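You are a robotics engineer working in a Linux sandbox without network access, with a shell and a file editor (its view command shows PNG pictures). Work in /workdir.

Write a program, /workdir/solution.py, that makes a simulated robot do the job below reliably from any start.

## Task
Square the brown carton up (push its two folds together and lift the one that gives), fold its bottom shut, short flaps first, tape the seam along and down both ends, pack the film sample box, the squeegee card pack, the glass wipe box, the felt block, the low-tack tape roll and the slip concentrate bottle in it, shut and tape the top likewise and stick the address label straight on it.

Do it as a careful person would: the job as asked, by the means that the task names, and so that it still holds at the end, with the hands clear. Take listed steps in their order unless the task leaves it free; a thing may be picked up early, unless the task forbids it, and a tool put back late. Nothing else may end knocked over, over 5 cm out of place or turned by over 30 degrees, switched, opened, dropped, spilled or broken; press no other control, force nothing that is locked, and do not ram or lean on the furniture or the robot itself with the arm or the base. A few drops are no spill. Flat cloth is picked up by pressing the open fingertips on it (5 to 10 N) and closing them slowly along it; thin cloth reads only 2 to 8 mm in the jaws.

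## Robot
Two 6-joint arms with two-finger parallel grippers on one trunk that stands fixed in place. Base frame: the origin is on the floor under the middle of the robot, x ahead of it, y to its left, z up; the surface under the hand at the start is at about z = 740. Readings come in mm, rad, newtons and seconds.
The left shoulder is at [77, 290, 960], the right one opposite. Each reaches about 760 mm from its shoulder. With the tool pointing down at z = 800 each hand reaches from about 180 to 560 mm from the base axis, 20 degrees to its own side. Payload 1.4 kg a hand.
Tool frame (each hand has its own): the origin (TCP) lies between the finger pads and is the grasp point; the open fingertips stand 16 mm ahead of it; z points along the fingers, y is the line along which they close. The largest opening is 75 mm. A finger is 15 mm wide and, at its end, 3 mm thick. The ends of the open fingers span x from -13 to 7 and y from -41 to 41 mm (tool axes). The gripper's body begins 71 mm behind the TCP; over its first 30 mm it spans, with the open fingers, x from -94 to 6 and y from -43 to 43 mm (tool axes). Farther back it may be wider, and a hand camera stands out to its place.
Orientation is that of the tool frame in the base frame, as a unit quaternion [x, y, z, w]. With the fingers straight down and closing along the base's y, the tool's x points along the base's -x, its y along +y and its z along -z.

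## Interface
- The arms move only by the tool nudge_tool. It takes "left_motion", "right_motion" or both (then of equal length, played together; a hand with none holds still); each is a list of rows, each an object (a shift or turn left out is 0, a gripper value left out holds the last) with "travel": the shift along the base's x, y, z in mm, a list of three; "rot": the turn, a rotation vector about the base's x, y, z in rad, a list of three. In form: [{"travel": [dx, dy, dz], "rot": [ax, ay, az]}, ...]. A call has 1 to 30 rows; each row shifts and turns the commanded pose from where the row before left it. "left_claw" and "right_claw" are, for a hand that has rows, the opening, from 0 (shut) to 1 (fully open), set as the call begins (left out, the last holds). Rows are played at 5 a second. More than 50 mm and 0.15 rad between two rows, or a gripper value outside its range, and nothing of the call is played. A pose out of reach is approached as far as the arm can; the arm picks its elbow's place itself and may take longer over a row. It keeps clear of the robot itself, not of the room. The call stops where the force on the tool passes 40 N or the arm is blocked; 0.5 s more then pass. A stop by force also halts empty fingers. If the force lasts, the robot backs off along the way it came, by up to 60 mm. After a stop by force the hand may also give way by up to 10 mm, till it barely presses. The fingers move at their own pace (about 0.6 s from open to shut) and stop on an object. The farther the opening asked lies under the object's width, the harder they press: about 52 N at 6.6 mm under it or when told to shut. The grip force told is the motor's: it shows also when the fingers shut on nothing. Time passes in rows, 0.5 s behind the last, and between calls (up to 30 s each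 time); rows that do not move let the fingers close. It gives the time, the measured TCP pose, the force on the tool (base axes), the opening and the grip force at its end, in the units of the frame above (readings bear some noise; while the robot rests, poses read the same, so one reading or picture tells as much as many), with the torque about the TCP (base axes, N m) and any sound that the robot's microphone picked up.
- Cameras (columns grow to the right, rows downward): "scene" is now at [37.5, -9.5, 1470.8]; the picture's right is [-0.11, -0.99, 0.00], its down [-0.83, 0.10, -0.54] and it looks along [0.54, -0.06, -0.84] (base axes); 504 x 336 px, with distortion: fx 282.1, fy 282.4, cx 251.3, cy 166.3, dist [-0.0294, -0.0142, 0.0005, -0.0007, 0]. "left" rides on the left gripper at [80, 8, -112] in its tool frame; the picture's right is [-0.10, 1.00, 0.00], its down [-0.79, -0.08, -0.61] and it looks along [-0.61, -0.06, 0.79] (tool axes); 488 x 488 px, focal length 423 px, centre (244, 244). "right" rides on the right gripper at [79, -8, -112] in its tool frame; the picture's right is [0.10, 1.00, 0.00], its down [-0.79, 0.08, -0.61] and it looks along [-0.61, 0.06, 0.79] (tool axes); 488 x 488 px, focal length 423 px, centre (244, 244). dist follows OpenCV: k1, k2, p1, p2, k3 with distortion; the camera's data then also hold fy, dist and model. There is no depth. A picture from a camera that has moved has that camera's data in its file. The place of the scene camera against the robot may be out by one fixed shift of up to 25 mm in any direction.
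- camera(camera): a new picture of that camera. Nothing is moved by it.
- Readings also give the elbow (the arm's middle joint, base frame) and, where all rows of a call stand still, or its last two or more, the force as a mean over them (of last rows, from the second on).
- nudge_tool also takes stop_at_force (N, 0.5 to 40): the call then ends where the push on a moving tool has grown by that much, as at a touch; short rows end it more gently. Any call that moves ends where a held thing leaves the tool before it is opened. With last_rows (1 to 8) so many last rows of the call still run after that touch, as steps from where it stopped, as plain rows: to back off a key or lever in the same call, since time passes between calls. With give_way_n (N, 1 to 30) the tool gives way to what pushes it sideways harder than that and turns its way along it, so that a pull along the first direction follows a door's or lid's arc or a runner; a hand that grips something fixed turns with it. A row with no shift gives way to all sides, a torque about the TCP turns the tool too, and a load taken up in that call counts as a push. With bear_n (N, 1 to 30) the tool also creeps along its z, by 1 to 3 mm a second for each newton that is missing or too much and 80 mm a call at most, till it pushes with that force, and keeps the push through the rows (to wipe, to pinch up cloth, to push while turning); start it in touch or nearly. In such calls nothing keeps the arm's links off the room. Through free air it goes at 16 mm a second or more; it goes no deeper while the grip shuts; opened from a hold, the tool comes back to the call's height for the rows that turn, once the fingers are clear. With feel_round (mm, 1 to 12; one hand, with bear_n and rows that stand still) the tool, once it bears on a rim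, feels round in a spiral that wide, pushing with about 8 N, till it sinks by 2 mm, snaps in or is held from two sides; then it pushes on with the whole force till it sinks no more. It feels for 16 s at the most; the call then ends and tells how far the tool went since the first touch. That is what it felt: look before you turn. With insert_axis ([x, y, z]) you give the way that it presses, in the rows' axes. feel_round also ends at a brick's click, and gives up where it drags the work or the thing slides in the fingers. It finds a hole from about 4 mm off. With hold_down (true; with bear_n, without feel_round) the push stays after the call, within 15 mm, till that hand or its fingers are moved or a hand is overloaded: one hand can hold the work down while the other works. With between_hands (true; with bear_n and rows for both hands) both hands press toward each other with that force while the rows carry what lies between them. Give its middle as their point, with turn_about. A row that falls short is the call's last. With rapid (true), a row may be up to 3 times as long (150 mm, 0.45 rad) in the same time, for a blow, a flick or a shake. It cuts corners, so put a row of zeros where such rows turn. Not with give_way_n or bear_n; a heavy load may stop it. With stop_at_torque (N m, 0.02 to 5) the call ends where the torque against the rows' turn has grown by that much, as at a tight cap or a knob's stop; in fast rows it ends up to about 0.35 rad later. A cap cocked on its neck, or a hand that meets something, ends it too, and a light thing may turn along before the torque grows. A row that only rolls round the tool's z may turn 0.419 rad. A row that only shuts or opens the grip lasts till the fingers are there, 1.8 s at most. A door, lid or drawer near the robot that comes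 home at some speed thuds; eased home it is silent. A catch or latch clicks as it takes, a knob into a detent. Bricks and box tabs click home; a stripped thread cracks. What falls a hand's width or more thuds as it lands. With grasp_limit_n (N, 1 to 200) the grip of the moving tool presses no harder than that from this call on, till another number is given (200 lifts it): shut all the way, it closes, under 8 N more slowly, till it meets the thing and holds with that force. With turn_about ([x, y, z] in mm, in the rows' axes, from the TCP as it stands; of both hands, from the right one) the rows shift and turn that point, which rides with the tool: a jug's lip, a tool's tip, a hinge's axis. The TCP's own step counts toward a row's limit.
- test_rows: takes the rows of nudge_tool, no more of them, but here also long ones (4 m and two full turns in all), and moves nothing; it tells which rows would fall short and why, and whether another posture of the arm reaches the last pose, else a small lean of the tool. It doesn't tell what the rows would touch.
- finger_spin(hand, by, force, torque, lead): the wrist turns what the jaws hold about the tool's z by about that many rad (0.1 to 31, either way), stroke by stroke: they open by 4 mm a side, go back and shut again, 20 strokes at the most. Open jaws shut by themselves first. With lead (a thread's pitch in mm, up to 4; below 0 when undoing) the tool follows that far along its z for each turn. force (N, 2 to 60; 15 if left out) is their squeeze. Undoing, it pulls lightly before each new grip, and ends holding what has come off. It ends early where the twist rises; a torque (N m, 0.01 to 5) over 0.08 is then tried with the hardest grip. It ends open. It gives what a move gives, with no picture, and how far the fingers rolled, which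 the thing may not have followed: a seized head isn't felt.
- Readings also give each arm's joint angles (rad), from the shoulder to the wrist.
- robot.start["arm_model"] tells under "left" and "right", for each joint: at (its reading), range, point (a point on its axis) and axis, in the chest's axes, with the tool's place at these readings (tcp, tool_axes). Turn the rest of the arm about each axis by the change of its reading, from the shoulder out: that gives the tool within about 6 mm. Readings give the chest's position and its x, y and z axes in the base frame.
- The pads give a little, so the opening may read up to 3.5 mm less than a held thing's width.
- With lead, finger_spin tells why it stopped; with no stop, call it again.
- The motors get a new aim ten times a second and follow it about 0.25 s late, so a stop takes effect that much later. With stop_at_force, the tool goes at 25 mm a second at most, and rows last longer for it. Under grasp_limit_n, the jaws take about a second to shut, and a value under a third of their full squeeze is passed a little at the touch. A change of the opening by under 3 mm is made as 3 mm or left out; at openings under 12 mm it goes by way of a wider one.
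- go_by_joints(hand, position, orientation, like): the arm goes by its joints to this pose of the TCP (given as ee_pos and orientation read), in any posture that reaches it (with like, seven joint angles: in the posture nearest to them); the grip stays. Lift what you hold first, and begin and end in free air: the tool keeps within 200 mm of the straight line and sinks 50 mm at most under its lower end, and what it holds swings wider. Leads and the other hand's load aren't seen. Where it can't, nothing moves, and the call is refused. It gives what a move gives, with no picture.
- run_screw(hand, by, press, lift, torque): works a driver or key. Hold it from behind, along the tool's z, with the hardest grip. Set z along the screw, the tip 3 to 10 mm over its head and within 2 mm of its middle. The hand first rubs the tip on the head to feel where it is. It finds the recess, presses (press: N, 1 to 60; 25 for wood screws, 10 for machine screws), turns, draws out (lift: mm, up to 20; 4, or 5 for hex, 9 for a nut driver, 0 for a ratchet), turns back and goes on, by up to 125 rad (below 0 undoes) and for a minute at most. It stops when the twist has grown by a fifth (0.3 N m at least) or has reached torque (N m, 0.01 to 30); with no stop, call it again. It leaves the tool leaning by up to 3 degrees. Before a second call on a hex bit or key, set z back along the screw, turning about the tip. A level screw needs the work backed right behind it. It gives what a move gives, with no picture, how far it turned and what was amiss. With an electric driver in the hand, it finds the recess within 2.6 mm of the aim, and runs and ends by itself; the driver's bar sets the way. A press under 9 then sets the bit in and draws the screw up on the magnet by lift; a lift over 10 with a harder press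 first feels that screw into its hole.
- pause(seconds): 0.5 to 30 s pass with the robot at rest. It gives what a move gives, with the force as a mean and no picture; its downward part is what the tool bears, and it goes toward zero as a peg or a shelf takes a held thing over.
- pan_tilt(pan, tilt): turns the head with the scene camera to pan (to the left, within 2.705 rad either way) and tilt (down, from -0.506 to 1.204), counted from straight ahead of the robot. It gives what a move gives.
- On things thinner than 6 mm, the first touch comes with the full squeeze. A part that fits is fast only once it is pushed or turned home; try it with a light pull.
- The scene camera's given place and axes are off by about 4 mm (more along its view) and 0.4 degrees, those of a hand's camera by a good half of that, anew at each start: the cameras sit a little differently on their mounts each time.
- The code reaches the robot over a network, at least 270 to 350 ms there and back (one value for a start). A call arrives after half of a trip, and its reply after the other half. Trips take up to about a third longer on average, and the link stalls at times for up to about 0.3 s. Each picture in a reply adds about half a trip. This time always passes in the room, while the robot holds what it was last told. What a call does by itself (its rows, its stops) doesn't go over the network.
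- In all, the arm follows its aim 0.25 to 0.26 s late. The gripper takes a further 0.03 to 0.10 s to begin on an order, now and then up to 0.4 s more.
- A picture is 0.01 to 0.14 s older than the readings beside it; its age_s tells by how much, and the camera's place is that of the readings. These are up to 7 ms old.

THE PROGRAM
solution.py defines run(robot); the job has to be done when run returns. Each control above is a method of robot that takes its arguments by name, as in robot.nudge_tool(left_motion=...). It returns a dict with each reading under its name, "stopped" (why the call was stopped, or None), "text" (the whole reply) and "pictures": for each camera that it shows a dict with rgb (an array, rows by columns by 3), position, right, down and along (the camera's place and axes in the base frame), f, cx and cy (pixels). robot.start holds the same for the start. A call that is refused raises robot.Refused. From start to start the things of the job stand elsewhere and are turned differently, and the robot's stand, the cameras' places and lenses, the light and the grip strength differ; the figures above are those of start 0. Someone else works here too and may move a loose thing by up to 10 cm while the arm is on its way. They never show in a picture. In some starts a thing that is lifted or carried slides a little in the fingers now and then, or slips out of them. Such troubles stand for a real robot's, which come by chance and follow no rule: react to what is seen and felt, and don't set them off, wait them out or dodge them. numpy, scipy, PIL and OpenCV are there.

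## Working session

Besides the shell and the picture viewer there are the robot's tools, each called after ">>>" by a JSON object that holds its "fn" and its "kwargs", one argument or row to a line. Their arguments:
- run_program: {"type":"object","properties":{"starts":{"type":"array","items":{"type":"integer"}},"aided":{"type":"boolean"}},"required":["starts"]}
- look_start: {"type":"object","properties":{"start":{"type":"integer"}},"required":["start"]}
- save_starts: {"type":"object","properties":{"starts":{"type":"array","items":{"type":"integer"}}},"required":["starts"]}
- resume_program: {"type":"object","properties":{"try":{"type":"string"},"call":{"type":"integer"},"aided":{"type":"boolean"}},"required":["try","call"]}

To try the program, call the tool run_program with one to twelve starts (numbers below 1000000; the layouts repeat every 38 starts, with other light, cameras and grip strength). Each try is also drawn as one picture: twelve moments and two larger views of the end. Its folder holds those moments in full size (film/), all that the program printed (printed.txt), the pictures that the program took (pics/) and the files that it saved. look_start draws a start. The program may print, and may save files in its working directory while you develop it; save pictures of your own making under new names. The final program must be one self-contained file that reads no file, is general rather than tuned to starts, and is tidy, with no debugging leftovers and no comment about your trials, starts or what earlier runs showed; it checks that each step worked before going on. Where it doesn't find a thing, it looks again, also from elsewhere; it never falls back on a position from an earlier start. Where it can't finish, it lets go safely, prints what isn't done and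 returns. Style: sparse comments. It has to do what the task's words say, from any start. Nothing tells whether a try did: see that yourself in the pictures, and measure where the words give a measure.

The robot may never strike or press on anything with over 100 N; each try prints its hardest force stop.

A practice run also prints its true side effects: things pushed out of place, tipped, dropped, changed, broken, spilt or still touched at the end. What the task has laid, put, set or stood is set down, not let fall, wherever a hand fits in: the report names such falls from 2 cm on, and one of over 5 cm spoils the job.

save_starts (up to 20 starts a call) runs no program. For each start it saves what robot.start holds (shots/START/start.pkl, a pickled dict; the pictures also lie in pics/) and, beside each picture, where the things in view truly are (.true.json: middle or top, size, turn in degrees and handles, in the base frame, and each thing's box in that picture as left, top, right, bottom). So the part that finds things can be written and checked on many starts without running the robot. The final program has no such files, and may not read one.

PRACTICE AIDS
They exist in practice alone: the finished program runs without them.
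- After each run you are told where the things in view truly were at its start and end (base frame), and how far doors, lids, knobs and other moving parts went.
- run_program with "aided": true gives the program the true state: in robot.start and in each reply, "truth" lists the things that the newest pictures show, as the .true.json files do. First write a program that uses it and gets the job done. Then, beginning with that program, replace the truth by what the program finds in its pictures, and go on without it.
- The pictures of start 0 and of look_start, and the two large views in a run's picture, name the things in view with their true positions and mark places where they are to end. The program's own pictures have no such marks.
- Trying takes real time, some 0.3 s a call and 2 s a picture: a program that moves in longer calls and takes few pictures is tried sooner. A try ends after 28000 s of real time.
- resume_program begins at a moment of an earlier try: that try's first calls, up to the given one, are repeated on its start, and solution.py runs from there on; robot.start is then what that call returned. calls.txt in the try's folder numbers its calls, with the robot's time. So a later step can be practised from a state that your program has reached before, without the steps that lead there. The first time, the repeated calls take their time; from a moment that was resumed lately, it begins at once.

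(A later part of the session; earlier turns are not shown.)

```bash
cd /workdir; cat src/sight.py src/find.py
```

```text
# ---------------------------------------------------------------- looking

def camera_mount(h):
    s = SIGN[h]
    x, z = unit((-0.10 * s, 1, 0)), unit((-0.61, -0.06 * s, 0.79))
    x = unit(x - z * (x @ z))
    return pose((80, 8 * s, -112), np.column_stack([x, np.cross(z, x), z]))


def peering(h, target, R, distance):
    """The tool pose with axes R from which the hand's camera sees a target above the fingers."""
    mount = camera_mount(h)
    return pointed(target, R, mount[:3, 3] + distance * unit(mount[:3, :3] @ (0, -0.2, 1)))


def finger_clouds(opening):
    side = [(6, 18, 4), (-7, 18, 4), (10, -8, 8), (11, -40, 26), (-50, -44, 22), (11, -66, 38), (-94, -66, 38)]
    fingers = [[(x, s * (opening / 2 + k * thick - 1), z) for x, z, thick in side for k in (0, 1)] for s in (1, -1)]
    return fingers + [list(itertools.product((-94, 9), (-70, 70), (-65, -72)))]


def scene_pose(given, error):
    return shifted(given @ pose(R=small(error)[:3, :3]), error[:3])


SCENE_SPREAD = np.r_[13, 12, 9, np.radians([0.25] * 3)]
JITTER = np.r_[0.3, 0.3, 0.3, np.radians([0.1] * 3)]


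class Sighting:
    """How the flat carton lay before a camera, and how well that is known."""

    def __init__(self, view, B, reach):
        own = brown(view)
        start = search(view, own, lambda x: flat_carton(lying(*x).pose), [place_of(B) + (0, 0, a) for a in (0, -0.07, 0.07)], reach)[0]
        B = lying(*start).pose
        x, share, spread = fit(view, own, lambda x: flat_carton(B @ small(x)), np.zeros(6), (20, 20, 20, 0.08, 0.08, 0.08), (12, 6, 3, 1.5, 1.0))
        self.relative = inv(view.pose) @ B @ small(x)
        self.good = share > 0.7 and cover(view, own, flat_carton(B @ small(x)))[1] > 0.9
        carried = slopes(lambda d: twist(inv(self.relative) @ small(d) @ self.relative), np.zeros(6), 1e-3 * JITTER)[1] * JITTER
        self.weight = np.linalg.inv(np.linalg.cholesky(6 * spread + carried @ carried.T))
        self.camera = None
        self.share = share #DEV

    def miss(self, camera, B):
        return self.weight @ twist(inv(self.relative) @ inv(camera) @ B)


class Looking:
    def look(self, name):
        """A new view, from where its camera truly is and with the robot's own parts left out."""
        b = self.bot
        reply = b.robot.camera(camera=name)
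        b.last = {**b.last, **reply}
        view = View(reply['pictures'][name])
        view.given = view.pose
        if name in SIDES:
            view.pose = b.at(name) @ inv(b.reading(name)) @ view.given @ small(b.arm[name].skew[16:])
            view.open *= 1 - view.paint([apply(b.at(name), cloud) for cloud in finger_clouds(b.width(name))], 7)
        else:
            view.pose = scene_pose(view.given, self.scene_error)
        for h in SIDES:
            if h != name:
                centres, radii = b.arm[h].balls(b.posture(h, b.at(h)))
                view.hide_balls(centres[0], radii + 12)
        self.saw(name, view) #DEV
        return view

    def sight_flat(self, name, reach):
        b, view = self.bot, self.look(name)
        seen = Sighting(view, self.box.pose, reach)
        if name in SIDES:
            reading, way = b.reading(name), b.arm[name].way
            seen.camera = lambda skew: b.arm[name].true(reading, skew, way) @ inv(reading) @ view.given @ small(skew[16:])
        else:
            seen.camera = lambda error: scene_pose(view.given, error)
        return seen

    def adjust(self, sightings):
        """Find the errors of the arms and cameras, and the carton's places, that explain all the sightings."""
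        b, n = self.bot, len(SKEW_SPREAD)
        parts = {'left': slice(0, n), 'right': slice(n, 2 * n), 'scene': slice(2 * n, 2 * n + 6)}
        places = 1 + max(k for k, _, _ in sightings)
        x = np.r_[b.arm['left'].skew, b.arm['right'].skew, self.scene_error, np.ravel(self.places)]
        spread = np.r_[SKEW_SPREAD, SKEW_SPREAD, SCENE_SPREAD, (200, 200, 2) * places]
        prior = np.r_[SKEW_USUAL, SKEW_USUAL, np.zeros(6), x[2 * n + 6:]]
        for _ in range(3):
            normal, pull = np.diag(spread ** -2), (prior - x) / spread ** 2
            for k, name, seen in sightings:
                own = np.r_[np.arange(len(x))[parts[name]], 2 * n + 6 + 3 * k + np.arange(3)]
                miss, J = slopes(lambda y: seen.miss(seen.camera(y[:-3]), lying(*y[-3:]).pose), x[own], 1e-4 * spread[own])
                trust = 1 / (1 + miss @ miss / 40) if sum(other == name for _, other, _ in sightings) > 4 else 1
                normal[np.ix_(own, own)] += trust * J.T @ J
                pull[own] -= trust * J.T @ miss
                seen.left = norm(miss) #DEV
            x = x + np.linalg.solve(normal, pull)
        for h in SIDES:
            arm = b.arm[h]
            q = arm.joints(arm.aim)[0]
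            arm.skew = x[parts[h]]
            arm.aim = arm.reached(q)
        self.scene_error, self.places = x[parts['scene']], list(x[2 * n + 6:].reshape(-1, 3))
        self.box = lying(*self.places[-1])
        self.cov = np.linalg.inv(normal) #DEV

    def varied_poses(self, h, target, count):
        """Poses that show a target to the hand's camera, with the joints set as differently as may be."""
        b, rng = self.bot, np.random.default_rng(0)
        poses = [peering(h, target, R, rng.uniform(340, 440)) for R in Rotation.random(2500, rng).as_matrix()
                 if R[2, 2] < 0.1 and (R @ camera_mount(h)[:3, :3] @ (0, -0.2, 1))[2] < -0.62]
        poses = [T for T in poses if solve_arm(h, T)[1] > 0.2 and b.merit(h, [T], 40) > 33]
        Q = np.array([b.posture(h, T) for T in poses]) * (2, 1.5, 1.5, 1, 1, 0.7)
        chosen = [int(np.argmin(np.linalg.norm(Q - Q.mean(0), axis=1)))]
        while len(chosen) < min(count, len(Q)):
            chosen.append(int(np.argmax(np.linalg.norm(Q[:, None] - Q[chosen], axis=2).min(1))))
        here = b.posture(h) * (2, 1.5, 1.5, 1, 1, 0.7)
        while chosen:
            k = min(chosen, key=lambda k: norm(Q[k] - here))
            chosen.remove(k)
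            here = Q[k]
            yield poses[k]

    def find_flat(self):
        view = self.look('scene')
        place = spot_flat(view, over_table(view, self.bounds))
        if place is None:
            raise Trouble('the flat carton is not to be seen')
        self.box = lying(*place)
        self.bot.solids['carton'] = self.box.solids()

    def calibrate(self):
        """Learn how the arms and cameras differ from their readings by viewing the flat carton from many postures."""
        b = self.bot
        self.places = [place_of(self.box.pose)]
        sightings = [(0, 'scene', self.sight_flat('scene', 10))]
        for h in SIDES * 3:
            if sum(name == h for _, name, _ in sightings) >= 7:
                continue
            kept = len(sightings)
            for T in self.varied_poses(h, self.box.pose[:3, 3], 10):
                with contextlib.suppress(Trouble):
                    b.travel(**{h: T})
                    seen = self.sight_flat(h, 70)
                    if seen.good:
                        sightings.append((len(self.places) - 1, h, seen))
                        if len(sightings) - kept in (1, 3):
                            self.adjust(sightings)
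            b.travel(**{h: self.aside(h)})
            self.find_flat()
            first = next(seen for k, name, seen in sightings if name == 'scene' and k == len(self.places) - 1)
            again = self.sight_flat('scene', 10)
            if abs(twist(inv(first.relative) @ again.relative)[[0, 2, 4]] * (1, 1, 150)).max() > 2.0:
                del sightings[kept:]
                self.places.append(place_of(self.box.pose))
                sightings.append((len(self.places) - 1, 'scene', again))
            self.adjust(sightings)
        if min(sum(name == h for _, name, _ in sightings) for h in SIDES) < 5:
            raise Trouble('the hand cameras do not see the carton')
        self.adjust(sightings)
        self.calibrated(sightings) #DEV

    def match(self, view, box, flaps, reach):
        """Fit a guess at the carton to a view: how well it is borne out, whether that is enough, and the carton."""
        own, R = brown(view), box.pose[:3, :3]
        k = int(np.argmax(abs(R[2])))
        R = Rotation.from_rotvec(np.cross(R[:, k] * np.sign(R[2, k]), EZ)).as_matrix() @ R
        upper = [(wall, end) for wall in RIM for end in END if END[end] * R[2, 2] > 0.5 and end not in self.taped]

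        def model(x):
            return box.moved(pose((x[0], x[1], 0), rot(EZ, x[2]) @ R), x[3], zip(upper, x[4:])).settled()

        def shape(x):
            return model(x).prisms()
        guess = np.r_[box.pose[:2, 3], 0, box.shear, [box.flaps[key] for key in upper]]
        spread = np.r_[reach, reach, 0.005 * reach, 1e-3 if self.taped or box.shear < rad(5) else 0.06, [0.1] * len(upper)]
        starts = [guess + np.r_[0, 0, turn, 0, [0] * len(upper)] for turn in (0, -0.1, 0.1, -0.2, 0.2, -0.35, 0.35)[:3 if reach < 50 else 7]]
        fits = [fit(view, own, shape, guess, spread, (3.0, 1.5), start) for start in [guess] + search(view, own, shape, starts, 1.5 * reach)[:2]]
        x = max((f[0] for f in fits), key=lambda x: support(view, own, shape(x)))
        for key in flaps:
            i = 4 + upper.index(key)
            tries = [np.r_[x[:i], angle, x[i + 1:]] for angle in np.radians(range(0, 100, 6))]
            x = max(tries, key=lambda y: support(view, own, shape(y)) - 3 * abs(y[i] - guess[i]))
        x, share, _ = fit(view, own, shape, np.r_[guess[:3], x[3:]], spread, (2.0, 1.2), x)
        covered = cover(view, own, shape(x))[1]
        self.surveyed(view, model(x), share, covered, support(view, own, shape(x))) #DEV
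        return support(view, own, shape(x)), share > 0.55 and covered > 0.8, model(x)

    def survey(self, flaps=(), reach=20.0, guesses=None):
        """Find the carton anew near where it should be; flaps names those whose angles are in doubt. False if it isn't there."""
        view = self.look('scene')
        if 'gun' in self.bot.solids:
            view.open *= 1 - view.paint(corners_of(gun_shape(self.gun)), 2)
        _, found, box = max((self.match(view, box, flaps, reach) for box in guesses or [self.box]), key=lambda m: m[0])
        if found:
            self.box.__dict__.update(box.__dict__)
        self.bot.solids['carton'] = self.box.solids()
        return found

    def resurvey(self, guesses, flaps=()):
        """Find the carton after a step that may have left it in one of several ways, the likeliest first."""
        self.box.__dict__.update(guesses[0].__dict__)
        if not self.survey(flaps, 30, guesses):
            self.retire()
            if not self.survey(flaps, 100, guesses):
                raise Trouble('lost sight of the carton')

    def confirm(self, h, shape, colours, x, spread):
        """Refine a thing's place with a hand's camera. If it isn't there, take stock anew and give None."""
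        view = self.look(h)
        own, blur = colours(view), max(1.0, zoom(view, np.concatenate(corners_of(shape(x))).mean(0)))
        fits = [fit(view, own, shape, start, spread, (5 * blur, 2.5 * blur, blur)) for start in [x] + search(view, own, shape, [x], 50)]
        x, share, _ = max(fits, key=lambda f: f[1] + cover(view, own, shape(f[0]))[1])
        self.confirmed(view, shape(x), share, cover(view, own, shape(x))[1]) #DEV
        if share > 0.55 and cover(view, own, shape(x))[1] > 0.7:
            return x
        self.take_stock()
        return None

    def take_stock(self):
        """With the arms out of the way, find everything that lies on the table."""
        b = self.bot
        self.retire()
        view = self.look('scene')
        if self.box.shear < 2 * FLAT_SHEAR:
            self.find_flat()
        else:
            self.survey(reach=70)
        self.bounds = table_bounds(view) if self.box.shear < 2 * FLAT_SHEAR else self.bounds
        b.solids['poster'] = spot_poster(view, self.bounds) or b.solids['poster']
        view.open *= 1 - view.paint(corners_of(self.box.prisms() + [cuboid(*solid) for solid in b.solids['poster']]), 1)
        if 'address label' not in self.done:
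            L = spot_label(view, over_table(view, self.bounds, LABEL_LEVEL), LABEL_LEVEL)
            if L is not None:
                self.label_lies(L)
        if not b.arm['right'].load[0]:
            G = spot_gun(view, over_table(view, self.bounds, GUN_LEVEL))
            if G is not None:
                self.gun_lies(G)
                view.open *= 1 - view.paint([cuboid(*solid).corners() for solid in b.solids['gun']], 1)
        for good in self.goods:
            if good.name not in self.done:
                P = spot_good(view, good, over_table(view, self.bounds, TABLE + good.size[2] / 2))
                self.stocked(good, P, view) #DEV
                if P is not None:
                    self.place_good(good, P)


# ---------------------------------------------------------------- finding things

def brown(view):
    return view.coloured(33, 7, 0.27)


def table_bounds(view):
    """Least and greatest x and y of the plain top in front of the robot."""
    x, y = np.arange(150, 1100, 4.0), np.arange(-800, 801, 4.0)
    pixels = view.project(np.stack(np.meshgrid(x, y, [TABLE], indexing='ij'), -1)[:, :, 0])
    strange = (sample(view.saturation, pixels) > 0.18) | (abs(np.log(sample(view.light, pixels))) > 0.55)
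    seen = sample(view.open, pixels) * view.inside(pixels) + 1e-6
    rows = np.average(strange[:, abs(y) < 480], 1, seen[:, abs(y) < 480]) > 0.8
    near, far = x[rows & (x < 400)].max(initial=185), x[rows & (x > 600)].min(initial=1100)
    columns = np.average(strange[(x > near) & (x < far)], 0, seen[(x > near) & (x < far)]) > 0.88
    return np.array([(near, y[columns & (y < -350)].max(initial=-700)), (far, y[columns & (y > 350)].min(initial=700))])


def over_table(view, bounds, z=TABLE):
    spot = view.on_level(view.pixels(), z)[..., :2]
    return ((spot > bounds[0] + (6, 25)) & (spot < bounds[1] - 25)).all(-1) * view.open


def blobs(mask, least):
    """Pixels of the patches in a mask, the largest first."""
    count, labels, stats, _ = cv2.connectedComponentsWithStats((mask > 0.5).astype(np.uint8))
    order = sorted(range(1, count), key=lambda k: -stats[k, 4])
    return [np.argwhere(labels == k)[:, ::-1] for k in order[:6] if stats[k, 4] >= least]


def oblong(points):
    """Middle, heading of the long side and size of the least rectangle round points on a level."""
    middle, (a, b), angle = cv2.minAreaRect(points[:, :2].astype(np.float32))
    return vec(*middle, rad(angle + 90 * (b > a))), vec(max(a, b), min(a, b))


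def slot_contrast(view, B):
    slots = np.concatenate([np.linspace(*line.corners(), 20) for line in flat_carton(B)[-3:-1]])
    light = sample(view.light, view.project(slots[:, None] + np.arange(-14, 15, 2)[:, None] * B[:3, 0]))
    return float(np.median(1 - light.min(1) / np.median(light, 1)))


def spot_flat(view, free):
    """Place and heading of the flat carton, or None."""
    own = brown(view)
    solid = cv2.morphologyEx(cv2.morphologyEx(own * free, cv2.MORPH_CLOSE, np.ones((4, 4))), cv2.MORPH_OPEN, np.ones((15, 15)))
    for blob in blobs(solid, 3000):
        guess = oblong(view.on_level(blob, TABLE + 10))[0]

        def shape(x):
            return flat_carton(lying(*x).pose)
        best = search(view, own, shape, [guess + (0, 0, rad(a)) for a in (0, -6, 6, -14, 14, 90)], 40)[0]
        best = max((best, best + (0, 0, math.pi)), key=lambda x: slot_contrast(view, lying(*x).pose))
        x, share, _ = fit(view, own, shape, best, (15, 15, 0.1), (4, 2))
        if cover(view, own, shape(x))[1] > 0.85:
            return x
    return None


def spot_poster(view, bounds):
    """Solids round the white sheet that leans at the back of the table."""
    beside = view.on_level(view.pixels(), TABLE)[..., 1]
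    white = cv2.morphologyEx(view.white(), cv2.MORPH_CLOSE, np.ones((3, 3))) * (beside > bounds[0, 1]) * (beside < bounds[1, 1])
    for blob in blobs(cv2.morphologyEx(white, cv2.MORPH_OPEN, np.ones((2, 2))), 2500):
        spots = view.on_level(blob, TABLE)
        foot = spots[spots[:, 0] < np.percentile(spots[:, 0], 3) + 40]
        if foot[:, 0].min() > 450:
            def shape(x):
                return [cuboid(*block(level(*x[:3]) @ pose(R=rot(EY, x[3])), (0, -x[4] / 2, 0), (4, x[4] / 2, x[5])))]
            low, high = np.percentile(foot, (1, 99), axis=0)
            guess = (low[0], (low[1] + high[1]) / 2, 0, 0.2, high[1] - low[1], 320)
            x = fit(view, paper(view), shape, guess, (15, 15, 0.05, 0.15, 25, 60), (10, 6, 3, 1.5))[0]
            print('   poster', x.round(2).tolist()) #DEV
            return [block(level(*x[:3]) @ pose(R=rot(EY, x[3])), (-4, -x[4] / 2 - 4, -20), (120, x[4] / 2 + 4, x[5] + 10))]
    return []


def gun_shape(G):
    return [drum(G @ pose(ROLL), 53.5, -24, 24), cuboid(*block(G, (-153, -30, -15), (-30, -8, 15)))]


def gun_colours(view):
    return np.maximum(view.coloured(2, 9, 0.42), view.coloured(24, 12, 0.55))


def spot_gun(view, free):
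    own = gun_colours(view)
    for blob in blobs(own * free, 300)[:3]:
        middle = view.on_level(blob, GUN_LEVEL).mean(0)

        def shape(x):
            return gun_shape(level(*x, GUN_LEVEL))
        best = search(view, own, shape, [(*middle[:2], a) for a in np.radians(range(-180, 180, 10))], 50)[0]
        x, share, _ = fit(view, own, shape, best, (15, 15, 0.15))
        if cover(view, own, shape(x))[1] > 0.7:
            return level(*x, GUN_LEVEL)
    return None


def label_shape(L):
    return [cuboid(L, vec(*LABEL / 2, 0.1))]


def paper(view):
    return cv2.morphologyEx(view.white(), cv2.MORPH_CLOSE, np.ones((5, 5)))


def spot_label(view, free, z):
    """The label's frame with x away from the robot, or None."""
    own = paper(view) * free
    for blob in blobs(own, 250):
        guess, size = oblong(view.on_level(blob, z))
        if abs(size - LABEL).max() < 22:
            guess[2] = wrap(guess[2], math.pi)
            return level(*fit(view, own, lambda x: label_shape(level(*x, z)), guess, (10, 10, 0.1), (2, 1.2))[0], z)
    return None


def zoom(view, point):
    """Pixels to the millimetre at a point."""
    return view.focal[0] / norm(view.pose[:3, 3] - point)


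def good_colours(view, good, point):
    hue = view.coloured(*good.hue)
    own = np.maximum(hue, view.white()) if good.printed else hue
    return cv2.morphologyEx(own.astype(np.float32), cv2.MORPH_CLOSE, np.ones((int(3 + 4 * zoom(view, point)),) * 2))


def spot_good(view, good, free):
    """The pose on the table in which a good fits the picture, or None."""
    found = []
    for blob in blobs(view.coloured(*good.hue) * free, 12)[:3]:
        middle = view.on_level(blob, TABLE + good.size[2] / 2).mean(0)
        own, blur = good_colours(view, good, middle), max(1.2, 1.5 * zoom(view, middle))

        def shape(x):
            return good.shape(level(*x))
        for start in search(view, own, shape, [(*middle[:2], a) for a in np.radians([0] if good.is_round else range(0, 180, 12))], 30)[:2]:
            x, share, _ = fit(view, own, shape, start, (10, 10, 1e-3 if good.is_round else 0.2), (1.8 * blur, blur))
            found.append((share + cover(view, own, shape(x))[1], level(*x)))
    score, P = max(found, key=lambda f: f[0], default=(0, None))
    view.score = score #DEV
    return P if score > 1.35 else None
```

```bash
cd /workdir; cat src/cam.py src/see.py; cat exp/full.py; cat tools/mk.sh
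```

```text
# ---------------------------------------------------------------- pictures

def sample(image, pixels):
    m = np.asarray(pixels, np.float32).reshape(-1, 1, 2)
    out = [cv2.remap(image, m[i:i + 30000], None, cv2.INTER_LINEAR, borderMode=cv2.BORDER_REPLICATE) for i in range(0, len(m), 30000)]
    return np.concatenate(out).reshape(np.shape(pixels)[:-1] + image.shape[2:])


def ramp(x, zero, one):
    return np.clip((x - zero) / (one - zero), 0, 1)


class View:
    """A picture with its camera's lens and pose (x right, y down, z along), and colours relative to the table's."""

    def __init__(self, picture):
        self.rgb = np.asarray(picture['rgb'], np.float32)
        x, z = unit(picture['right']), unit(picture['along'])
        x = unit(x - z * (x @ z))
        self.pose = pose(picture['position'], np.column_stack([x, np.cross(z, x), z]))
        self.focal = vec(picture['f'], picture.get('fy', picture['f']))
        self.centre = vec(picture['cx'], picture['cy'])
        self.dist = np.asarray(picture.get('dist', np.zeros(5)), float)
        self.size = vec(self.rgb.shape[1], self.rgb.shape[0])
        self.open = np.ones(self.rgb.shape[:2], np.float32)
        self.balanced = (self.rgb + 2) / self.grey()
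        self.hue, self.saturation, self.light = cv2.split(cv2.cvtColor(cv2.GaussianBlur(self.balanced, (0, 0), 0.7), cv2.COLOR_RGB2HSV))

    def grey(self):
        pixels = self.pixels()[::4, ::4].reshape(-1, 2)
        colours = cv2.blur(self.rgb, (3, 3))[::4, ::4].reshape(-1, 3) + 2
        plain = (colours.min(1) > 0.7 * colours.max(1)) & (colours.max(1) < 170)
        plain &= (abs(self.on_level(pixels, TABLE)[:, :2] - (520, 0)) < (330, 620)).all(1)
        return np.median(colours[plain], 0) if plain.sum() > 100 else np.full(3, 64, np.float32)

    def pixels(self):
        return np.stack(np.meshgrid(np.arange(self.size[0]), np.arange(self.size[1])), -1)

    def coloured(self, hue, width, saturation):
        glare = ramp(cv2.blur(self.rgb, (3, 3)).max(-1), 235, 252)
        off = abs(wrap(self.hue - hue - 7 * glare * (hue < 60), 360)) - 7 * glare
        return ramp(off, 1.4 * width, width) * ramp(self.saturation * (1 + 0.3 * glare), 0.7 * saturation, saturation) * ramp(self.light, 0.25, 0.45)

    def white(self):
        return ramp(self.light, 1.45, 1.9) * ramp(self.saturation, 0.32, 0.22)

    def bend(self, u):
        k1, k2, p1, p2, k3 = self.dist
        x, y = u[..., 0], u[..., 1]
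        r = np.minimum(x * x + y * y, 2.0)
        return np.stack([x * k + 2 * p1 * x * y + p2 * (r + 2 * x * x), y * k + p1 * (r + 2 * y * y) + 2 * p2 * x * y], -1)

    def project(self, points, camera=None):
        c = apply(inv(self.pose if camera is None else camera), points)
        return self.bend(c[..., :2] / np.maximum(c[..., 2:], 1.0)) * self.focal + self.centre

    def rays(self, pixels):
        d = (np.asarray(pixels, float) - self.centre) / self.focal
        u = d.copy()
        for _ in range(8 * self.dist.any()):
            u += d - self.bend(u)
        return np.concatenate([u, np.ones_like(u[..., :1])], -1) @ self.pose[:3, :3].T

    def on_level(self, pixels, z):
        d = self.rays(pixels)
        return self.pose[:3, 3] + d * ((z - self.pose[2, 3]) / np.minimum(d[..., 2:], -1e-6))

    def inside(self, pixels, border=2):
        return ((pixels >= border) & (pixels <= self.size - 1 - border)).all(-1)

    def paint(self, clouds, grow=0):
        """Where in the picture the convex hulls of these sets of points lie."""
        mask = np.zeros(self.rgb.shape[:2], np.uint8)
        for points in clouds:
            corners = np.round(8 * np.clip(self.project(points), -3000, 3000)).astype(np.int32)
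            cv2.fillConvexPoly(mask, cv2.convexHull(corners), 1, shift=3)
        return cv2.dilate(mask, np.ones((2 * grow + 1,) * 2, np.uint8)).astype(np.float32)

    def hide_balls(self, centres, radii):
        depth = apply(inv(self.pose), centres)[:, 2]
        for c, z, r, p in zip(centres, depth, radii, self.project(centres)):
            if z > r + 20 and self.inside(p, -150):
                slant = norm(c - self.pose[:3, 3]) / z
                cv2.circle(self.open, tuple(int(a) for a in p), int(r * slant * self.focal[0] / z + 1), 0, -1)


# ---------------------------------------------------------------- matching shapes to pictures

class Prism:
    """A convex solid: a counter-clockwise polygon drawn out along the z of its frame."""

    def __init__(self, T, polygon, low, high):
        self.pose, self.polygon, self.levels = T, np.asarray(polygon, float), (low, high)

    def corners(self):
        return apply(self.pose, [(x, y, z) for z in self.levels for x, y in self.polygon])

    def planes(self):
        side = np.roll(self.polygon, -1, 0) - self.polygon
        normals = np.r_[np.c_[side[:, 1], -side[:, 0], 0 * side[:, 0]] / np.linalg.norm(side, axis=1)[:, None], [-EZ, EZ]] @ self.pose[:3, :3].T
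        return normals, (normals * self.corners()[[*range(len(side)), 0, -1]]).sum(1)

    def edges(self):
        """Two corners and two faces for each edge."""
        n = len(self.polygon)
        return [edge for i in range(n) for edge in ((i, (i + 1) % n, i, n), (n + i, n + (i + 1) % n, i, n + 1), (i, n + i, (i - 1) % n, i))]


def cuboid(T, half):
    return Prism(T, half[:2] * np.array([(-1, -1), (1, -1), (1, 1), (-1, 1)]), -half[2], half[2])


def drum(T, radius, low, high):
    a = np.arange(20) * math.pi / 10
    return Prism(T, 1.008 * radius * np.c_[np.cos(a), np.sin(a)], low, high)


class Groove:
    """A dark line on a surface."""

    def __init__(self, T, a, b):
        self.ends = apply(T, [a, b])

    def corners(self):
        return self.ends


def corners_of(prisms):
    return [p.corners() for p in prisms]


def cast(origin, rays, prisms):
    """For each ray how far along it the first solid is met, and the normal there."""
    best, normal = np.full(len(rays), np.inf), np.zeros((len(rays), 3))
    for prism in prisms:
        normals, offsets = prism.planes()
        rate = rays @ normals.T
        t = (offsets - normals @ origin) / np.where(abs(rate) < 1e-9, 1e-9, rate)
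        enter = np.where(rate < 0, t, -np.inf)
        hit = (enter.max(1) < np.minimum(np.where(rate >= 0, t, np.inf).min(1), best)) & (enter.max(1) > 0)
        best[hit], normal[hit] = enter.max(1)[hit], normals[enter.argmax(1)[hit]]
    return best, normal


OUTLINE, INNER, GROOVE = range(3)


class Marks:
    """Points along the edges of a shape that a view should show, as blends of the shape's corners."""

    def __init__(self, view, parts, spacing=4.0):
        eye, corners, rows, start = view.pose[:3, 3], np.concatenate(corners_of(parts)), [], 0
        pixels, prisms = view.project(corners), [part for part in parts if isinstance(part, Prism)]
        for prism in prisms:
            normals, offsets = prism.planes()
            front, own = normals @ eye > offsets, pixels[start:start + 2 * len(prism.polygon)]
            width = np.min([np.ptp(prism.polygon, axis=0).min(), np.ptp(prism.levels)]) * view.focal[0] / norm(corners[start] - eye)
            for a, b, f, g in prism.edges():
                if front[f] != front[g] or front[f] and normals[f] @ normals[g] < 0.7 and width > 4:
                    n = min(int(norm(own[a] - own[b]) / spacing + 0.7), 150)
                    rows += [(start + a, start + b, (i + 0.5) / n, 0, *own.mean(0)) for i in range(n)]
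            start += len(own)
        for a in range(start, len(corners), 2):
            n = min(int(norm(pixels[a] - pixels[a + 1]) / spacing), 150)
            rows += [(a, a + 1, (i + 0.5) / n, 1, 0, 0) for i in range(n)]
        rows = np.array(rows).reshape(-1, 6)
        self.ends, self.share = rows[:, :2].astype(int), rows[:, 2:3]
        points = self.points(corners)
        here = view.project(points)
        along = view.project(points + 0.01 * (corners[self.ends[:, 1]] - corners[self.ends[:, 0]])) - here
        across = along[:, ::-1] * (1, -1) / (np.linalg.norm(along, axis=1)[:, None] + 1e-9)
        across *= np.where((across * (here - rows[:, 4:])).sum(1) < 0, -1, 1)[:, None]
        depth = apply(inv(view.pose), points)[:, 2]
        seen = (cast(eye, points - eye, prisms)[0] > 1 - 2.5 / np.maximum(depth, 1)) & view.inside(here, -40) & (depth > 30)
        (near, facet), (far, beyond) = (cast(eye, view.rays(here + k * across), prisms) for k in (-2.0, 2.0))
        flush = ((facet * beyond).sum(1) > 0.97) & (abs(np.minimum(far, 1e4) - depth) < 0.025 * depth)
        self.kind = np.where(rows[:, 3] > 0, GROOVE, np.where(np.isinf(far), OUTLINE, INNER))
        keep = seen & (~flush | (self.kind == GROOVE))
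        self.ends, self.share, self.kind, self.here, self.across = self.ends[keep], self.share[keep], self.kind[keep], here[keep], across[keep]

    def points(self, corners):
        return corners[self.ends[:, 0]] * (1 - self.share) + corners[self.ends[:, 1]] * self.share

    def offsets(self, pixels):
        return ((pixels - self.here) * self.across).sum(1)

    def read(self, view, own, reach):
        """Evidence for an edge at steps across each mark; own tells where the picture has the thing's colours."""
        step = max(0.5, reach / 30)
        self.steps = np.arange(-reach - 4, reach + 4.01, step)
        line = self.here[:, None] + self.steps[:, None] * self.across[:, None]
        side = 1.2 * self.across[:, None, ::-1] * (1, -1)
        colour = sum(sample(view.balanced, line + k * side) for k in (-1, 0, 1)) / 3
        mine, k = sample(own.astype(np.float32), line), max(1, round(2.5 / step))
        within, without = np.roll(mine, k, 1), np.roll(mine, -k, 1)
        level = ndimage.maximum_filter1d(colour.max(-1), 2 * k + 1, 1) + 0.5
        slope = np.linalg.norm(ndimage.gaussian_filter1d(colour, max(0.7 / step, 0.7), 1, order=1), axis=-1) / step / level
        dip = ndimage.gaussian_filter1d(colour[..., 0], max(1.6 / step, 1), 1, order=2) / step ** 2 / level
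        evidence = np.choose(self.kind[:, None], [slope * within * (1 - 0.8 * without) / 0.05, slope * np.maximum(within, without) / 0.035,
                                                  np.maximum(dip, 0) * np.minimum(np.roll(mine, 2 * k, 1), np.roll(mine, -2 * k, 1)) / 0.004])
        self.clear = ndimage.minimum_filter1d(sample(view.open, line) * view.inside(line, 1), 2 * k + 1, 1)
        peak = evidence / (ndimage.maximum_filter1d(evidence, 2 * k + 1, 1) + 1e-6)
        self.evidence = np.minimum(evidence, 1.0) ** 2 * peak ** 6 * self.clear * step

    def match(self, offsets, spread):
        """Where across each mark the edge is likeliest to be, and how sure that is."""
        nearness = np.exp(-0.5 * ((self.steps - offsets[:, None]) / spread) ** 2)
        weights = self.evidence * nearness
        total = weights.sum(1)
        return weights @ self.steps / (total + 1e-9), total / (total + 0.25), (self.clear * nearness).sum(1) / nearness.sum(1).clip(1e-9)


def slopes(f, x, steps):
    here = f(x)
    return here, np.column_stack([(f(x + d) - here) / d.sum() for d in np.diag(steps)])


def fit(view, own, shape, guess, spread, blurs=(3.0, 1.5), start=None):
    """Adjust the numbers x till the edges of shape(x) lie on the picture's; gives x, the share of edges found, and x's covariance."""
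    x, spread, share, normal = np.array(guess if start is None else start, float), np.asarray(spread, float), 0.0, None
    for blur in blurs:
        marks = Marks(view, shape(x))
        if len(marks.kind) < 8:
            return x, 0.0, np.diag(spread ** 2)
        marks.read(view, own, 3.5 * blur)
        offsets, J = slopes(lambda y: marks.offsets(view.project(marks.points(np.concatenate(corners_of(shape(y)))))), x, 1e-3 * spread)
        for width in blur * vec(1.3, 1.3, 1, 1, 0.8, 0.8, 0.7):
            target, sure, clear = marks.match(offsets, width)
            weight = sure * np.where(marks.kind == INNER, 0.5, 1.0) / (0.5 + 0.4 * width) ** 2
            normal = (J.T * weight) @ J + np.diag(spread ** -2)
            change = np.linalg.solve(normal, (J.T * weight) @ (target - offsets) + (guess - x) / spread ** 2)
            x, offsets = x + change, offsets + J @ change
        outer = (marks.kind == OUTLINE) * clear
        share = float((np.minimum(sure / 0.75, 1) * outer).sum() / (outer.sum() + 3))
    return x, share, np.linalg.inv(normal)


def support(view, own, parts):
    """How many more of a shape's edges the picture shows than not."""
    marks = Marks(view, parts, 3.0)
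    marks.read(view, own, 3)
    _, sure, clear = marks.match(np.zeros(len(marks.kind)), 1.3)
    return float(((sure - np.where(marks.kind == OUTLINE, 0.45, 0.25)) * clear).sum())


def cover(view, own, prisms):
    """How many more pixels of a shape's outline have its colours than not, and their share."""
    mask = view.paint(corners_of(prisms)) * view.open
    return float((mask * (2 * own - 1)).sum()), float((mask * own).sum() / (mask.sum() + 5))


def search(view, own, shape, guesses, reach):
    """Slide each guess (x, y, ...) by up to reach mm to where its outline covers its colours best; the best come first."""
    gain, found = ((2 * own - 1) * view.open).astype(np.float32), []
    for guess in guesses:
        x = np.array(guess, float)
        for span in (reach, min(reach, 12.0)):
            clouds = corners_of(shape(x))
            middle = np.concatenate(clouds).mean(0)
            J = (view.project(middle + np.eye(3)[:2]) - view.project(middle)).T
            left, top, wide, high = cv2.boundingRect(view.paint(clouds).astype(np.uint8))
            if not wide:
                break
            k = int(min(span * abs(J).max(), 200)) + 1
            window = np.pad(gain, k)[top:top + high + 2 * k, left:left + wide + 2 * k]
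            scores = cv2.matchTemplate(window, view.paint(clouds)[top:top + high, left:left + wide], cv2.TM_CCORR)
            scores -= 1e-3 * np.hypot(*np.mgrid[-k:k + 1, -k:k + 1])
            x[:2] = view.on_level(view.project(middle) + cv2.minMaxLoc(scores)[3] - k, middle[2])[:2] - middle[:2] + x[:2]
        found.append((cover(view, own, shape(x))[0], x))
    return [x for _, x in sorted(found, key=lambda a: -a[0])]
def run(robot):
    j=DevJob(robot)
    try: j.work()
    except Exception as e:
        if j.fake: raise
        import traceback; print(traceback.format_exc()); builtins.print('FAILED after', j.done[-1:], repr(e)[:100])
#!/bin/bash
# mk.sh exp.py : dev build
cd /workdir; cat $(cat src/ORDER) src/dev.py "$@" > solution.py; python3 -m py_compile solution.py
```

```bash
cd /workdir; cat src/dev.py; cat tools/dry.py
```

```text
import time, json, sys, pickle
np.set_printoptions(precision=1, suppress=True, linewidth=200)
T0 = time.time()
QUIET = [False]
def _log(self, hands):
    L = self.last
    for h in hands:
        if QUIET[0]: break
        T = self.at(h); a = self.aim(h)
        print('  [%.1f] %s p%s e%s r%s F%s w%.1f' % (L['time_s'], h[0], T[:3, 3].round(0).astype(int), (T[:3, 3] - a[:3, 3]).round(1), np.degrees(rotvec(T @ inv(a))).round(0).astype(int), self.push(h), L[h + '_width']))
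    extra = [l for l in L['text'].split('\n') if not any(l.startswith(k) for k in ('time_s', 'left_', 'right_', 'chest', 'head pan', 'left joints', 'right joints'))]
    extra = [l for l in extra if l and not l.startswith('stops so far')]
    if VERBOSE[0] > 1: print('RAW', ' '.join('%s lead %s F%s' % (h[0], (self.arm[h].sent[:3, 3] - self.reading(h)[:3, 3]).round(), L[h + '_contact_force']) for h in SIDES))
    if L['stopped'] or extra: print('   >> [%.1f]' % L['time_s'], ' / '.join(extra)[:300])
Bot.log = _log
def things(r):
    t = r.get('truth') or []
    t = t['things'] if isinstance(t, dict) else t
    return {x['name']: x for x in t}
def snap(b, cam='scene', note='', show='carton'):
    r = b.robot.camera(camera=cam)
    T = things(r); o = []
    for n, x in T.items():
        if any(k in n for k in show.split(',')) and 'inside' not in n:
            n = n.replace('brown carton ', '').replace(' flap', '').replace('bottom', 'B').replace('top', 'T')
            if 'now' in x: o.append('%s %d' % (n, x['now']) + (' c%s' % [int(a) for a in x['centre']] if 'wall' in n else ''))
            else: o.append('%s %s y%d t%d' % (n, [int(a) for a in x['centre']], x['yaw'], x['tilt']))
    print('SNAP', cam, note, 'wall %.0f' % (time.time() - T0), '; '.join(o))
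    return r
NCALL = [0]
class Counted:
    def __init__(s, r): s.r = r; s.start = r.start; s.Refused = r.Refused
    def __getattr__(s, n):
        f = getattr(s.r, n)
        def g(**k):
            NCALL[0] += 1
            return f(**k)
        return g
def devbot(robot, start=None):
    import os
    robot = Counted(robot)
    b = Bot(robot); S = robot.start
    if robot.start['time_s'] > 0:
        import glob
        c = []
        for f in glob.glob('/workdir/ck/%s_*.pkl' % start):
            t, x = map(float, os.path.basename(f)[:-4].split('_')[1:3])
            if -0.3 < S['time_s'] - t < 1.6 and abs(x - S['left_ee_pos'][0]) < 1.5: c.append((-os.path.getmtime(f), f))
        key = min(c)[1][9:]
        b.arm, b.memo = pickle.load(open('/workdir/' + key, 'rb'))
        b.arm = {h: Arm.__new__(Arm) for h in SIDES} if False else {h: _arm(d) for h, d in b.arm.items()}
    else:
        b.memo = {}
        S = pickle.load(open('/workdir/v/skew.pkl', 'rb'))
        for h in SIDES:
            b.arm[h].skew = S[str(start), h]; b.resync(h)
    b.start = start; b.solids = b.memo.setdefault('solids', {})
    return b
def _arm(d):
    a = Arm.__new__(Arm); a.opening, a.holds = 0.0, np.zeros((0, 4)); a.__dict__.update(d); return a
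def ck(b, note=''):
    L = b.last
    pickle.dump(({h: a.__dict__ for h, a in b.arm.items()}, b.memo), open('/workdir/ck/%s_%.1f_%.1f.pkl' % (b.start, L['time_s'], L['left_ee_pos'][0]), 'wb'))
    print('CK', note, L['time_s'], 'call +%d' % NCALL[0])
def tip(p, R): return pose(np.asarray(p, float) - R @ vec(0, 0, 16), R)
def live(b, keys='wall'):
    T = things(b.last); o = []
    for n, x in T.items():
        if any(k in n for k in keys.split(',')) and 'inside' not in n:
            n = n.replace('brown carton ', '').replace(' flap', '').replace('bottom', 'B').replace('top', 'T')
            if 'now' in x: o.append('%s %d' % (n, x['now']) + (' c%s' % [int(a) for a in x['centre']] if 'wall' in n else ''))
            else: o.append('%s %s y%d t%d' % (n, [int(a) for a in x['centre']], x['yaw'], x['tilt']))
    return '; '.join(o)
def true_carton(r):
    T = things(r); i = T['brown carton inside']
    return i
CAM = {'left': pose((80, 8, -112), np.column_stack([unit([-0.10, 1, 0]), unit(np.cross([-0.61, -0.06, 0.79], [-0.10, 1, 0])), unit([-0.61, -0.06, 0.79])])),
       'right': pose((79, -8, -112), np.column_stack([unit([0.10, 1, 0]), unit(np.cross([-0.61, 0.06, 0.79], [0.10, 1, 0])), unit([-0.61, 0.06, 0.79])]))}
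def look(h, target, d, dist, up):
    """tool pose so that the camera looks along d at target; 'up' = where picture top points"""
    d = unit(d); y = -unit(np.asarray(up, float) - d * np.dot(up, d)); C = pose(np.asarray(target, float) - d * dist, np.column_stack([np.cross(y, d), y, d]))
    U, _, V = np.linalg.svd(CAM[h][:3, :3])
    return C @ turned(np.eye(4), EX, rad(-6)) @ inv(pose(CAM[h][:3, 3], U @ V))
def save_view(b, h, name):
    r = b.robot.camera(camera=h); p = dict(r['pictures'][h]); v = View(p)
    if h in SIDES: P = b.at(h) @ inv(b.reading(h)) @ v.pose @ small(b.arm[h].skew[16:22])
    else: P = v.pose
    pickle.dump((p, P, {k: b.at(k) for k in SIDES}, things(r)), open(name + '.pkl', 'wb'))
    return r
def gun_true(r):
    g = [x for n, x in things(r).items() if 'gun' in n]
    return pose(g[0]['centre'], rot(EZ, rad(g[0]['yaw']))) if g else None
def gunpose(B, s, z, lam):
    x = vec(-math.sin(lam), 0, -math.cos(lam)); y = vec(-math.cos(lam), 0, math.sin(lam)); R = np.column_stack([x, y, np.cross(x, y)])
    return B @ pose(vec(s, 0, z) - R @ vec(142, -50, 0), R)
def extra(b):
    return [l for l in b.last['text'].split('\n') if not any(l.startswith(k) for k in ('time_s', 'left_', 'right_', 'chest', 'head pan', 'left joints', 'right joints'))]
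def box_true(r):
    """box frame: x to right wall, z to top, y to front wall; shear angle"""
    T = things(r); w = [x['now'] for n, x in T.items() if n.endswith(('left wall', 'right wall'))] + [180 - x['now'] for n, x in T.items() if n.endswith('back wall')]
    th = rad(np.mean(w)) if w else rad(88); c, s = 75 * math.cos(th), 75 * math.sin(th)
    M = dict(front=(-c, s + 1.75), back=(c, -s - 1.75), left=(-111.75, 0), right=(111.75, 0)); P = []; Q = []
    for n, x in T.items():
        k = n.split()[2:]
        if n == 'brown carton': P.append((*M['front'], 0)); Q.append(x['centre'])
        elif n == 'brown carton inside': P.append((-c, s - 74.2, -45)); Q.append(x['top'])
        elif n.startswith('brown') and k[-1] == 'wall': P.append((*M[k[0]], 0)); Q.append(x['centre'])
        elif n.startswith('brown') and k[-1] == 'flap':
            P.append((*M[k[0]], (50.5 if k[0] in ('front', 'back') else 46.8) * (1 if k[1] == 'top' else -1))); Q.append(x['pivot'])
    if len(P) < 3: return None, th
    P, Q = np.array(P), np.array(Q); U, S, V = np.linalg.svd((Q - Q.mean(0)).T @ (P - P.mean(0)))
    if S[1] < 500: return None, th
    R = U @ np.diag([1, 1, np.linalg.det(U @ V)]) @ V
    return pose(Q.mean(0) - R @ P.mean(0), R), th
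def boxline(b, r=None):
    r = r or b.last; B, th = box_true(r)
    f = ' '.join('%s%s%d' % (n.split()[2][0].upper(), n.split()[3][0], x['now']) for n, x in sorted(things(r).items(), key=lambda a: a[0].split()[::-1]) if n.endswith('flap') and abs(x['now']) >= 2)
    if B is None: return 'nobox ' + f
    return 'box %d,%d,%d yaw%.0f%s sh%.0f %s' % (*B[:3, 3], deg(math.atan2(B[1, 0], B[0, 0])), (' z%.2f,%.2f,%.2f' % tuple(B[:3, 2])) * int(abs(B[2, 2]) < 0.9995), deg(th), f)
def state(b, note=''):
    print(note, '%.0fs' % b.last['time_s'], boxline(b), '|', ' '.join('%s e%d,%d,%d F%d,%d,%d' % (h[0], *b.error(h).round(), *b.push(h).round()) for h in SIDES), b.last['stopped'] or '')
def scene(b):
    r = b.robot.camera(camera='scene'); b.last = {**b.last, 'truth': r.get('truth')}; return r

def true_world(b, start=None):
    T = {}
    for c in ('scene', 'left', 'right'): T.update({x['name']: x for x in json.load(open('/workdir/shots/%d/pics/000_%s.true.json' % (b.start, c)))['things']})
    T.update(things(b.last))
    for n, x in T.items():
        if 'size' in x and 'centre' in x and not n.startswith('brown'):
            b.solids[n] = [(pose(x['centre'], rot(EZ, rad(x['yaw']))), vec(*x['size']) / 2)]
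    if b.start == 15:
        b.solids['poster'] = [block(np.eye(4), (720, -180, 740), (950, 240, 1010))]
        b.solids.setdefault('label feeder', [block(pose((656, -285, 777)), (-85, -60, -37), (60, 60, 40))])
        b.solids.setdefault('red tape gun', [(pose((475, -390, 769)), vec(160, 70, 29))])
    see_box(b)
def see_box(b):
    B, th = box_true(b.last)
    if B is not None:
        T = things(b.last); A = b.memo.setdefault('flaps', {})
        A.update({tuple(n.split()[2:4]): rad(x['now']) for n, x in T.items() if n.endswith('flap')})
        c = Carton(B, th); c.flaps.update(A); b.solids['carton'] = c.solids()
    return B, th

VERBOSE = [0]
import builtins
LOG = []
def print(*a, **k):
    if __name__ == '__main__' or 'Fake' in globals(): return builtins.print(*a, **k)
    if not LOG: LOG.append(open('log.txt', 'w'))
    builtins.print(*a, **k, file=LOG[0], flush=True)
class DevJob(Job):
    def __init__(s, robot):
        s.fake = type(robot).__name__ == 'Fake'; QUIET[0] = True
        robot = robot if s.fake else Counted(robot)
        Job.__init__(s, robot); s.gauge = np.eye(4); s.shots = 0; s.T = {}
        S = robot.start
        if s.fake: return robot.setup(s)
        if S['time_s'] > 0:
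            import glob, os
            c = []
            for f in glob.glob('/workdir/runs/*/ck_*.pkl'):
                t, x, y = map(float, os.path.basename(f)[:-4].split('_')[1:4])
                if -0.5 < S['time_s'] - t < 15 and abs(x - S['left_joint angles'][0]) < 0.01 and abs(y - S['right_ee_pos'][0]) < 1.5: c.append((abs(S['time_s'] - t) // 2, -os.path.getmtime(f), f))
            print('resume', min(c)[2]); s.restore(min(c)[2])
    def restore(s, f):
        d = pickle.load(open(f, 'rb')); b = s.bot
        for h in SIDES: b.arm[h].__dict__.update(d['arm'][h])
        b.solids = d['solids']; s.__dict__.update(d['job']); s.box = Carton(None, 0); s.box.__dict__.update(d['box'])
        for g, e in zip(s.goods, d['goods']): g.pose = e['pose']; g.__dict__.update({k: v for k, v in e.items() if k not in g.__dict__})
    def ck(s, t=''):
        if s.fake: return print('CK', t, '%.0fs' % s.bot.last['time_s'], 'cpu %.0f' % time.process_time())
        b = s.bot; L = b.last
        d = dict(arm={h: a.__dict__ for h, a in b.arm.items()}, solids=b.solids, box=s.box.__dict__, goods=[g.__dict__ for g in s.goods], job={k: v for k, v in s.__dict__.items() if k not in ('bot', 'box', 'goods', 'fake', 'shots')})
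        pickle.dump(d, open('ck_%.1f_%.3f_%.1f_%s.pkl' % (L['time_s'], L['left_joint angles'][0], L['right_ee_pos'][0], t.replace(' ', '-')), 'wb'))
        print('CK', t, '%.0fs' % L['time_s'], 'call +%d' % NCALL[0], 'cpu %.0f' % time.process_time())
    def saw(s, name, v):
        if s.fake: return
        s.shots += 1; s.T.update(things(s.bot.last))
        pickle.dump(dict(rgb=v.rgb.astype(np.uint8), open=np.packbits(v.open > 0), pose=v.pose, focal=v.focal, centre=v.centre, dist=v.dist, truth=things(s.bot.last), gauge=s.gauge, name=name,
                         box=s.box and dict(s.box.__dict__), taped=s.taped, at={h: s.bot.at(h) for h in SIDES}, w={h: s.bot.width(h) for h in SIDES}, gun=s.gun), open('v%03d.pkl' % s.shots, 'wb'))
    def calibrated(s, S):
        c = s.T.get('brown carton'); print('cal', [round(e.left) for _, _, e in S], s.scene_error[:3], len(s.places))
        if c:
            t = level(*c['centre'][:2], rad(c['yaw'])) @ pose((75, 0, 0)); m = place_of(s.box.pose)
            s.gauge = pose(np.r_[m[:2] - t[:2, 3], 0]); print('gauge', s.gauge[:2, 3], deg(wrap(m[2] - rad(c['yaw']))))
    def truebox(s):
        B, th = box_true(s.bot.last)
        return (None, th) if B is None else (s.gauge @ B, th)
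    def surveyed(s, v, box, share, cov, sup):
        B, th = s.truebox(); o = 'survey v%d %.0fs %.2f %.2f %d at %d,%d,%d y%d sh%d' % (s.shots, s.bot.last['time_s'], share, cov, sup, *box.pose[:3, 3], deg(heading_of(box.pose[:3, 0])), deg(box.shear))
        T = things(s.bot.last); fl = {k: deg(a) for k, a in box.flaps.items()}
        if B is not None: o += ' | err %s r%s sh%.0f' % ((box.pose[:3, 3] - B[:3, 3]).round().astype(int), np.degrees(rotvec(box.pose @ inv(B))).round().astype(int), deg(box.shear - th))
        for k, a in fl.items():
            x = T.get('brown carton %s %s flap' % k)
            if k[1] not in s.taped and (abs(a) > 4 or x and abs(x['now']) > 4): o += ' %s%s%d/%s' % (k[0][0].upper(), k[1][0], a, '%d' % x['now'] if x else '?')
        print(o)
    def confirmed(s, v, parts, share, cov): print('   confirm v%d %.2f %.2f' % (s.shots, share, cov), np.concatenate(corners_of(parts)).mean(0).round())
    def stocked(s, g, P, v):
        x = s.T.get(g.name)
        print('   stock v%d' % s.shots, g.name[:5], '%.2f' % v.score, 'MISSING' if P is None else P[:2, 3].round().astype(int), '' if P is None or not x else 'err %s %.0f' % ((P[:2, 3] - apply(s.gauge, x['centre'])[:2]).round(), 0 if g.is_round else deg(wrap(heading_of(P[:3, 0]) - rad(x['yaw']), math.pi))))
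    def rep(s, S, t):
        if not s.fake: print('  roll', t, s.roller(S).round(0), 'F', (s.bot.push('right') @ S[:3, :3]).round(0), boxline(s.bot)[:22])
    def tipnote(s): s.note('tips')
    def shot(s, t, h='right'):
        if s.fake: return
        b = s.bot; s.look(h); x = things(b.last).get('address label'); print(t, 'v%d' % s.shots, 'e', b.error(h).round(), 'F', b.push(h).round(), 'w', b.width(h), x and (x['centre'], x['yaw'], x['tilt'], x['foot_top_z']))
    def note(s, t):
        if not s.fake: state(s.bot, '   ' + t + ''.join(' %s%s' % (h[0], np.round(s.bot.last[h + '_contact_force']).astype(int)) for h in SIDES) * VERBOSE[0])
"""dry.py LAYOUT|CKFILE : run solution.py against a kinematic fake with perfect sight"""
import sys,glob,os
exec(compile(open(os.environ.get('SOL','/workdir/solution.py')).read(),os.environ.get('SOL','/workdir/solution.py'),'exec'))
def layout(s):
    T={}
    for c in ('left','right','scene'): T.update({x['name']:x for x in json.load(open('/workdir/shots/%d/pics/000_%s.true.json'%(s,c)))['things']})
    if 'brown carton' not in T:
        i=T.get('brown carton inside')
        if i: a=rad(i['yaw']); c=vec(*i['top'][:2])+45*vec(-math.sin(a),math.cos(a))
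        else:
            i=T['brown carton back wall']; a=heading_of(i['axis'])+math.pi/2; c=vec(*i['centre'][:2])-150*vec(math.cos(a),math.sin(a))
        T['brown carton']=dict(centre=[*c,742],yaw=deg(wrap(a)))
    c=T['brown carton']['centre']
    T.setdefault('red tape gun',dict(centre=[c[0]+24,c[1]-431,769],yaw=0)); T.setdefault('address label',dict(centre=[c[0]+185,c[1]-320,815],yaw=-90))
    for g in all_goods(): T.setdefault(g.name,dict(centre=[c[0]+60,520,750],yaw=0))
    return T
class Fake:
    fake=True; Refused=RuntimeError
    def __init__(s,arg): s.start=pickle.load(open('/workdir/shots/15/start.pkl','rb')); s.t=0; s.n=0; s.arg=arg; s.claw={}; s.w=0; s.firm=False
    def setup(s,j):
        s.b=b=j.bot; s.j=j; s.held={}
        def survey(*a,**k): j.box.__dict__.update(j.box.settled().__dict__); b.solids['carton']=j.box.solids(); return True
        def confirm(h,shape,colours,x,spread): return np.array(x,float)
        j.survey=survey; j.confirm=confirm; j.take_stock=j.retire; j.find_flat=survey; j.begin=j.retire
        if not s.arg.isdigit(): j.restore(s.arg); b.last=s.reply(0); return
        T=layout(int(s.arg)); W=pickle.load(open('/workdir/v/fixed.pkl','rb'))[int(s.arg)]
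        c=T['brown carton']; j.box=lying(*place_of(level(*c['centre'][:2],rad(c['yaw']))@pose((75,0,0)))); survey()
        px=(W['poster'][0][0]@pose(-W['poster'][0][1]*(1,0,1)))[0,3] if W['poster'] else 690; py=c['centre'][1]+20
        j.bounds=np.array([(max(185,px-462),-700),(px+270,py+590)]); b.solids['poster']=[block(level(px,py,0)@pose(R=rot(EY,0.52)),(0,-217,0),(124,217,334))]
        c=T['red tape gun']; j.gun_lies(level(*c['centre'][:2],rad(c['yaw']),GUN_LEVEL))
        c=T['address label']; j.label_lies(level(*c['centre'][:2],rad(c['yaw']+90),LABEL_LEVEL))
        for g in j.goods: c=T[g.name]; j.place_good(g,level(*c['centre'][:2],rad(c['yaw'])))
    def reply(s,dt):
        s.t+=dt; s.n+=1; r={**s.start,'time_s':s.t,'stopped':None,'text':''}
        for h,a in s.b.arm.items():
            T=arm_points(h,a.joints(a.aim)[0])[4]; r[h+'_ee_pos']=T[:3,3]; r[h+'_orientation']=Rotation.from_matrix(T[:3,:3]).as_quat(); r[h+'_width']=s.width(h,a)
        return r
    def width(s,h,a):
        w=s.claw.get(h,a.opening); j=s.j; p=a.aim[:3,3]
        if w>0: s.held.pop(h,None); return w
        if h not in s.held:
            near=[(distances(p[None],[g.solid()])[0]+(0 if s.firm else 99),g.size[1]-1.5) for g in j.goods]+[(distances(p[None],gun_solids(j.gun))[0],21.8),(distances(p[None],j.box.solids())[0]-3,3.0)]
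            d,x=min(near); s.held[h]=x if d<8 else 0
        return s.held[h]
    def nudge_tool(s,**k):
        s.claw.update({h:75*k[h+'_claw'] for h in SIDES if h+'_claw' in k}); s.firm=k.get('grasp_limit_n',25 if s.firm else 200)<200
        return s.reply(0.9+0.2*len(k.get('left_motion') or k['right_motion']))
    def pause(s,seconds): return s.reply(seconds)
    def pan_tilt(s,**k): return s.reply(1)
if __name__=='__main__':
  for a in sys.argv[1:]:
    F=Fake(a); t=time.time(); print('==',a)
    try: run(F)
    except Trouble as e: print('TROUBLE',e,'after',F.j.done[-1:])
    print('dry: %d calls, %.0f s sim, %.1f s cpu'%(F.n,F.t,time.time()-t))
```

```bash
cd /workdir; tools/mk.sh exp/full.py; cat tools/dryall.sh; ls v/dry
```

```text
#!/bin/bash
# dryall.sh layouts... : dry runs from a frozen copy, two at a time, into v/dry/N.txt
mkdir -p /workdir/v/dry; cp /workdir/solution.py /workdir/v/dry/frozen.py
export OMP_NUM_THREADS=1 OPENBLAS_NUM_THREADS=1 SOL=/workdir/v/dry/frozen.py
printf '%s\n' "$@" | xargs -P ${P:-2} -I{} sh -c 'python3 /workdir/tools/dry.py {} > /workdir/v/dry/{}.txt 2>&1'
0.txt
1.txt
16.txt
2.txt
3.txt
5.txt
frozen.py
```

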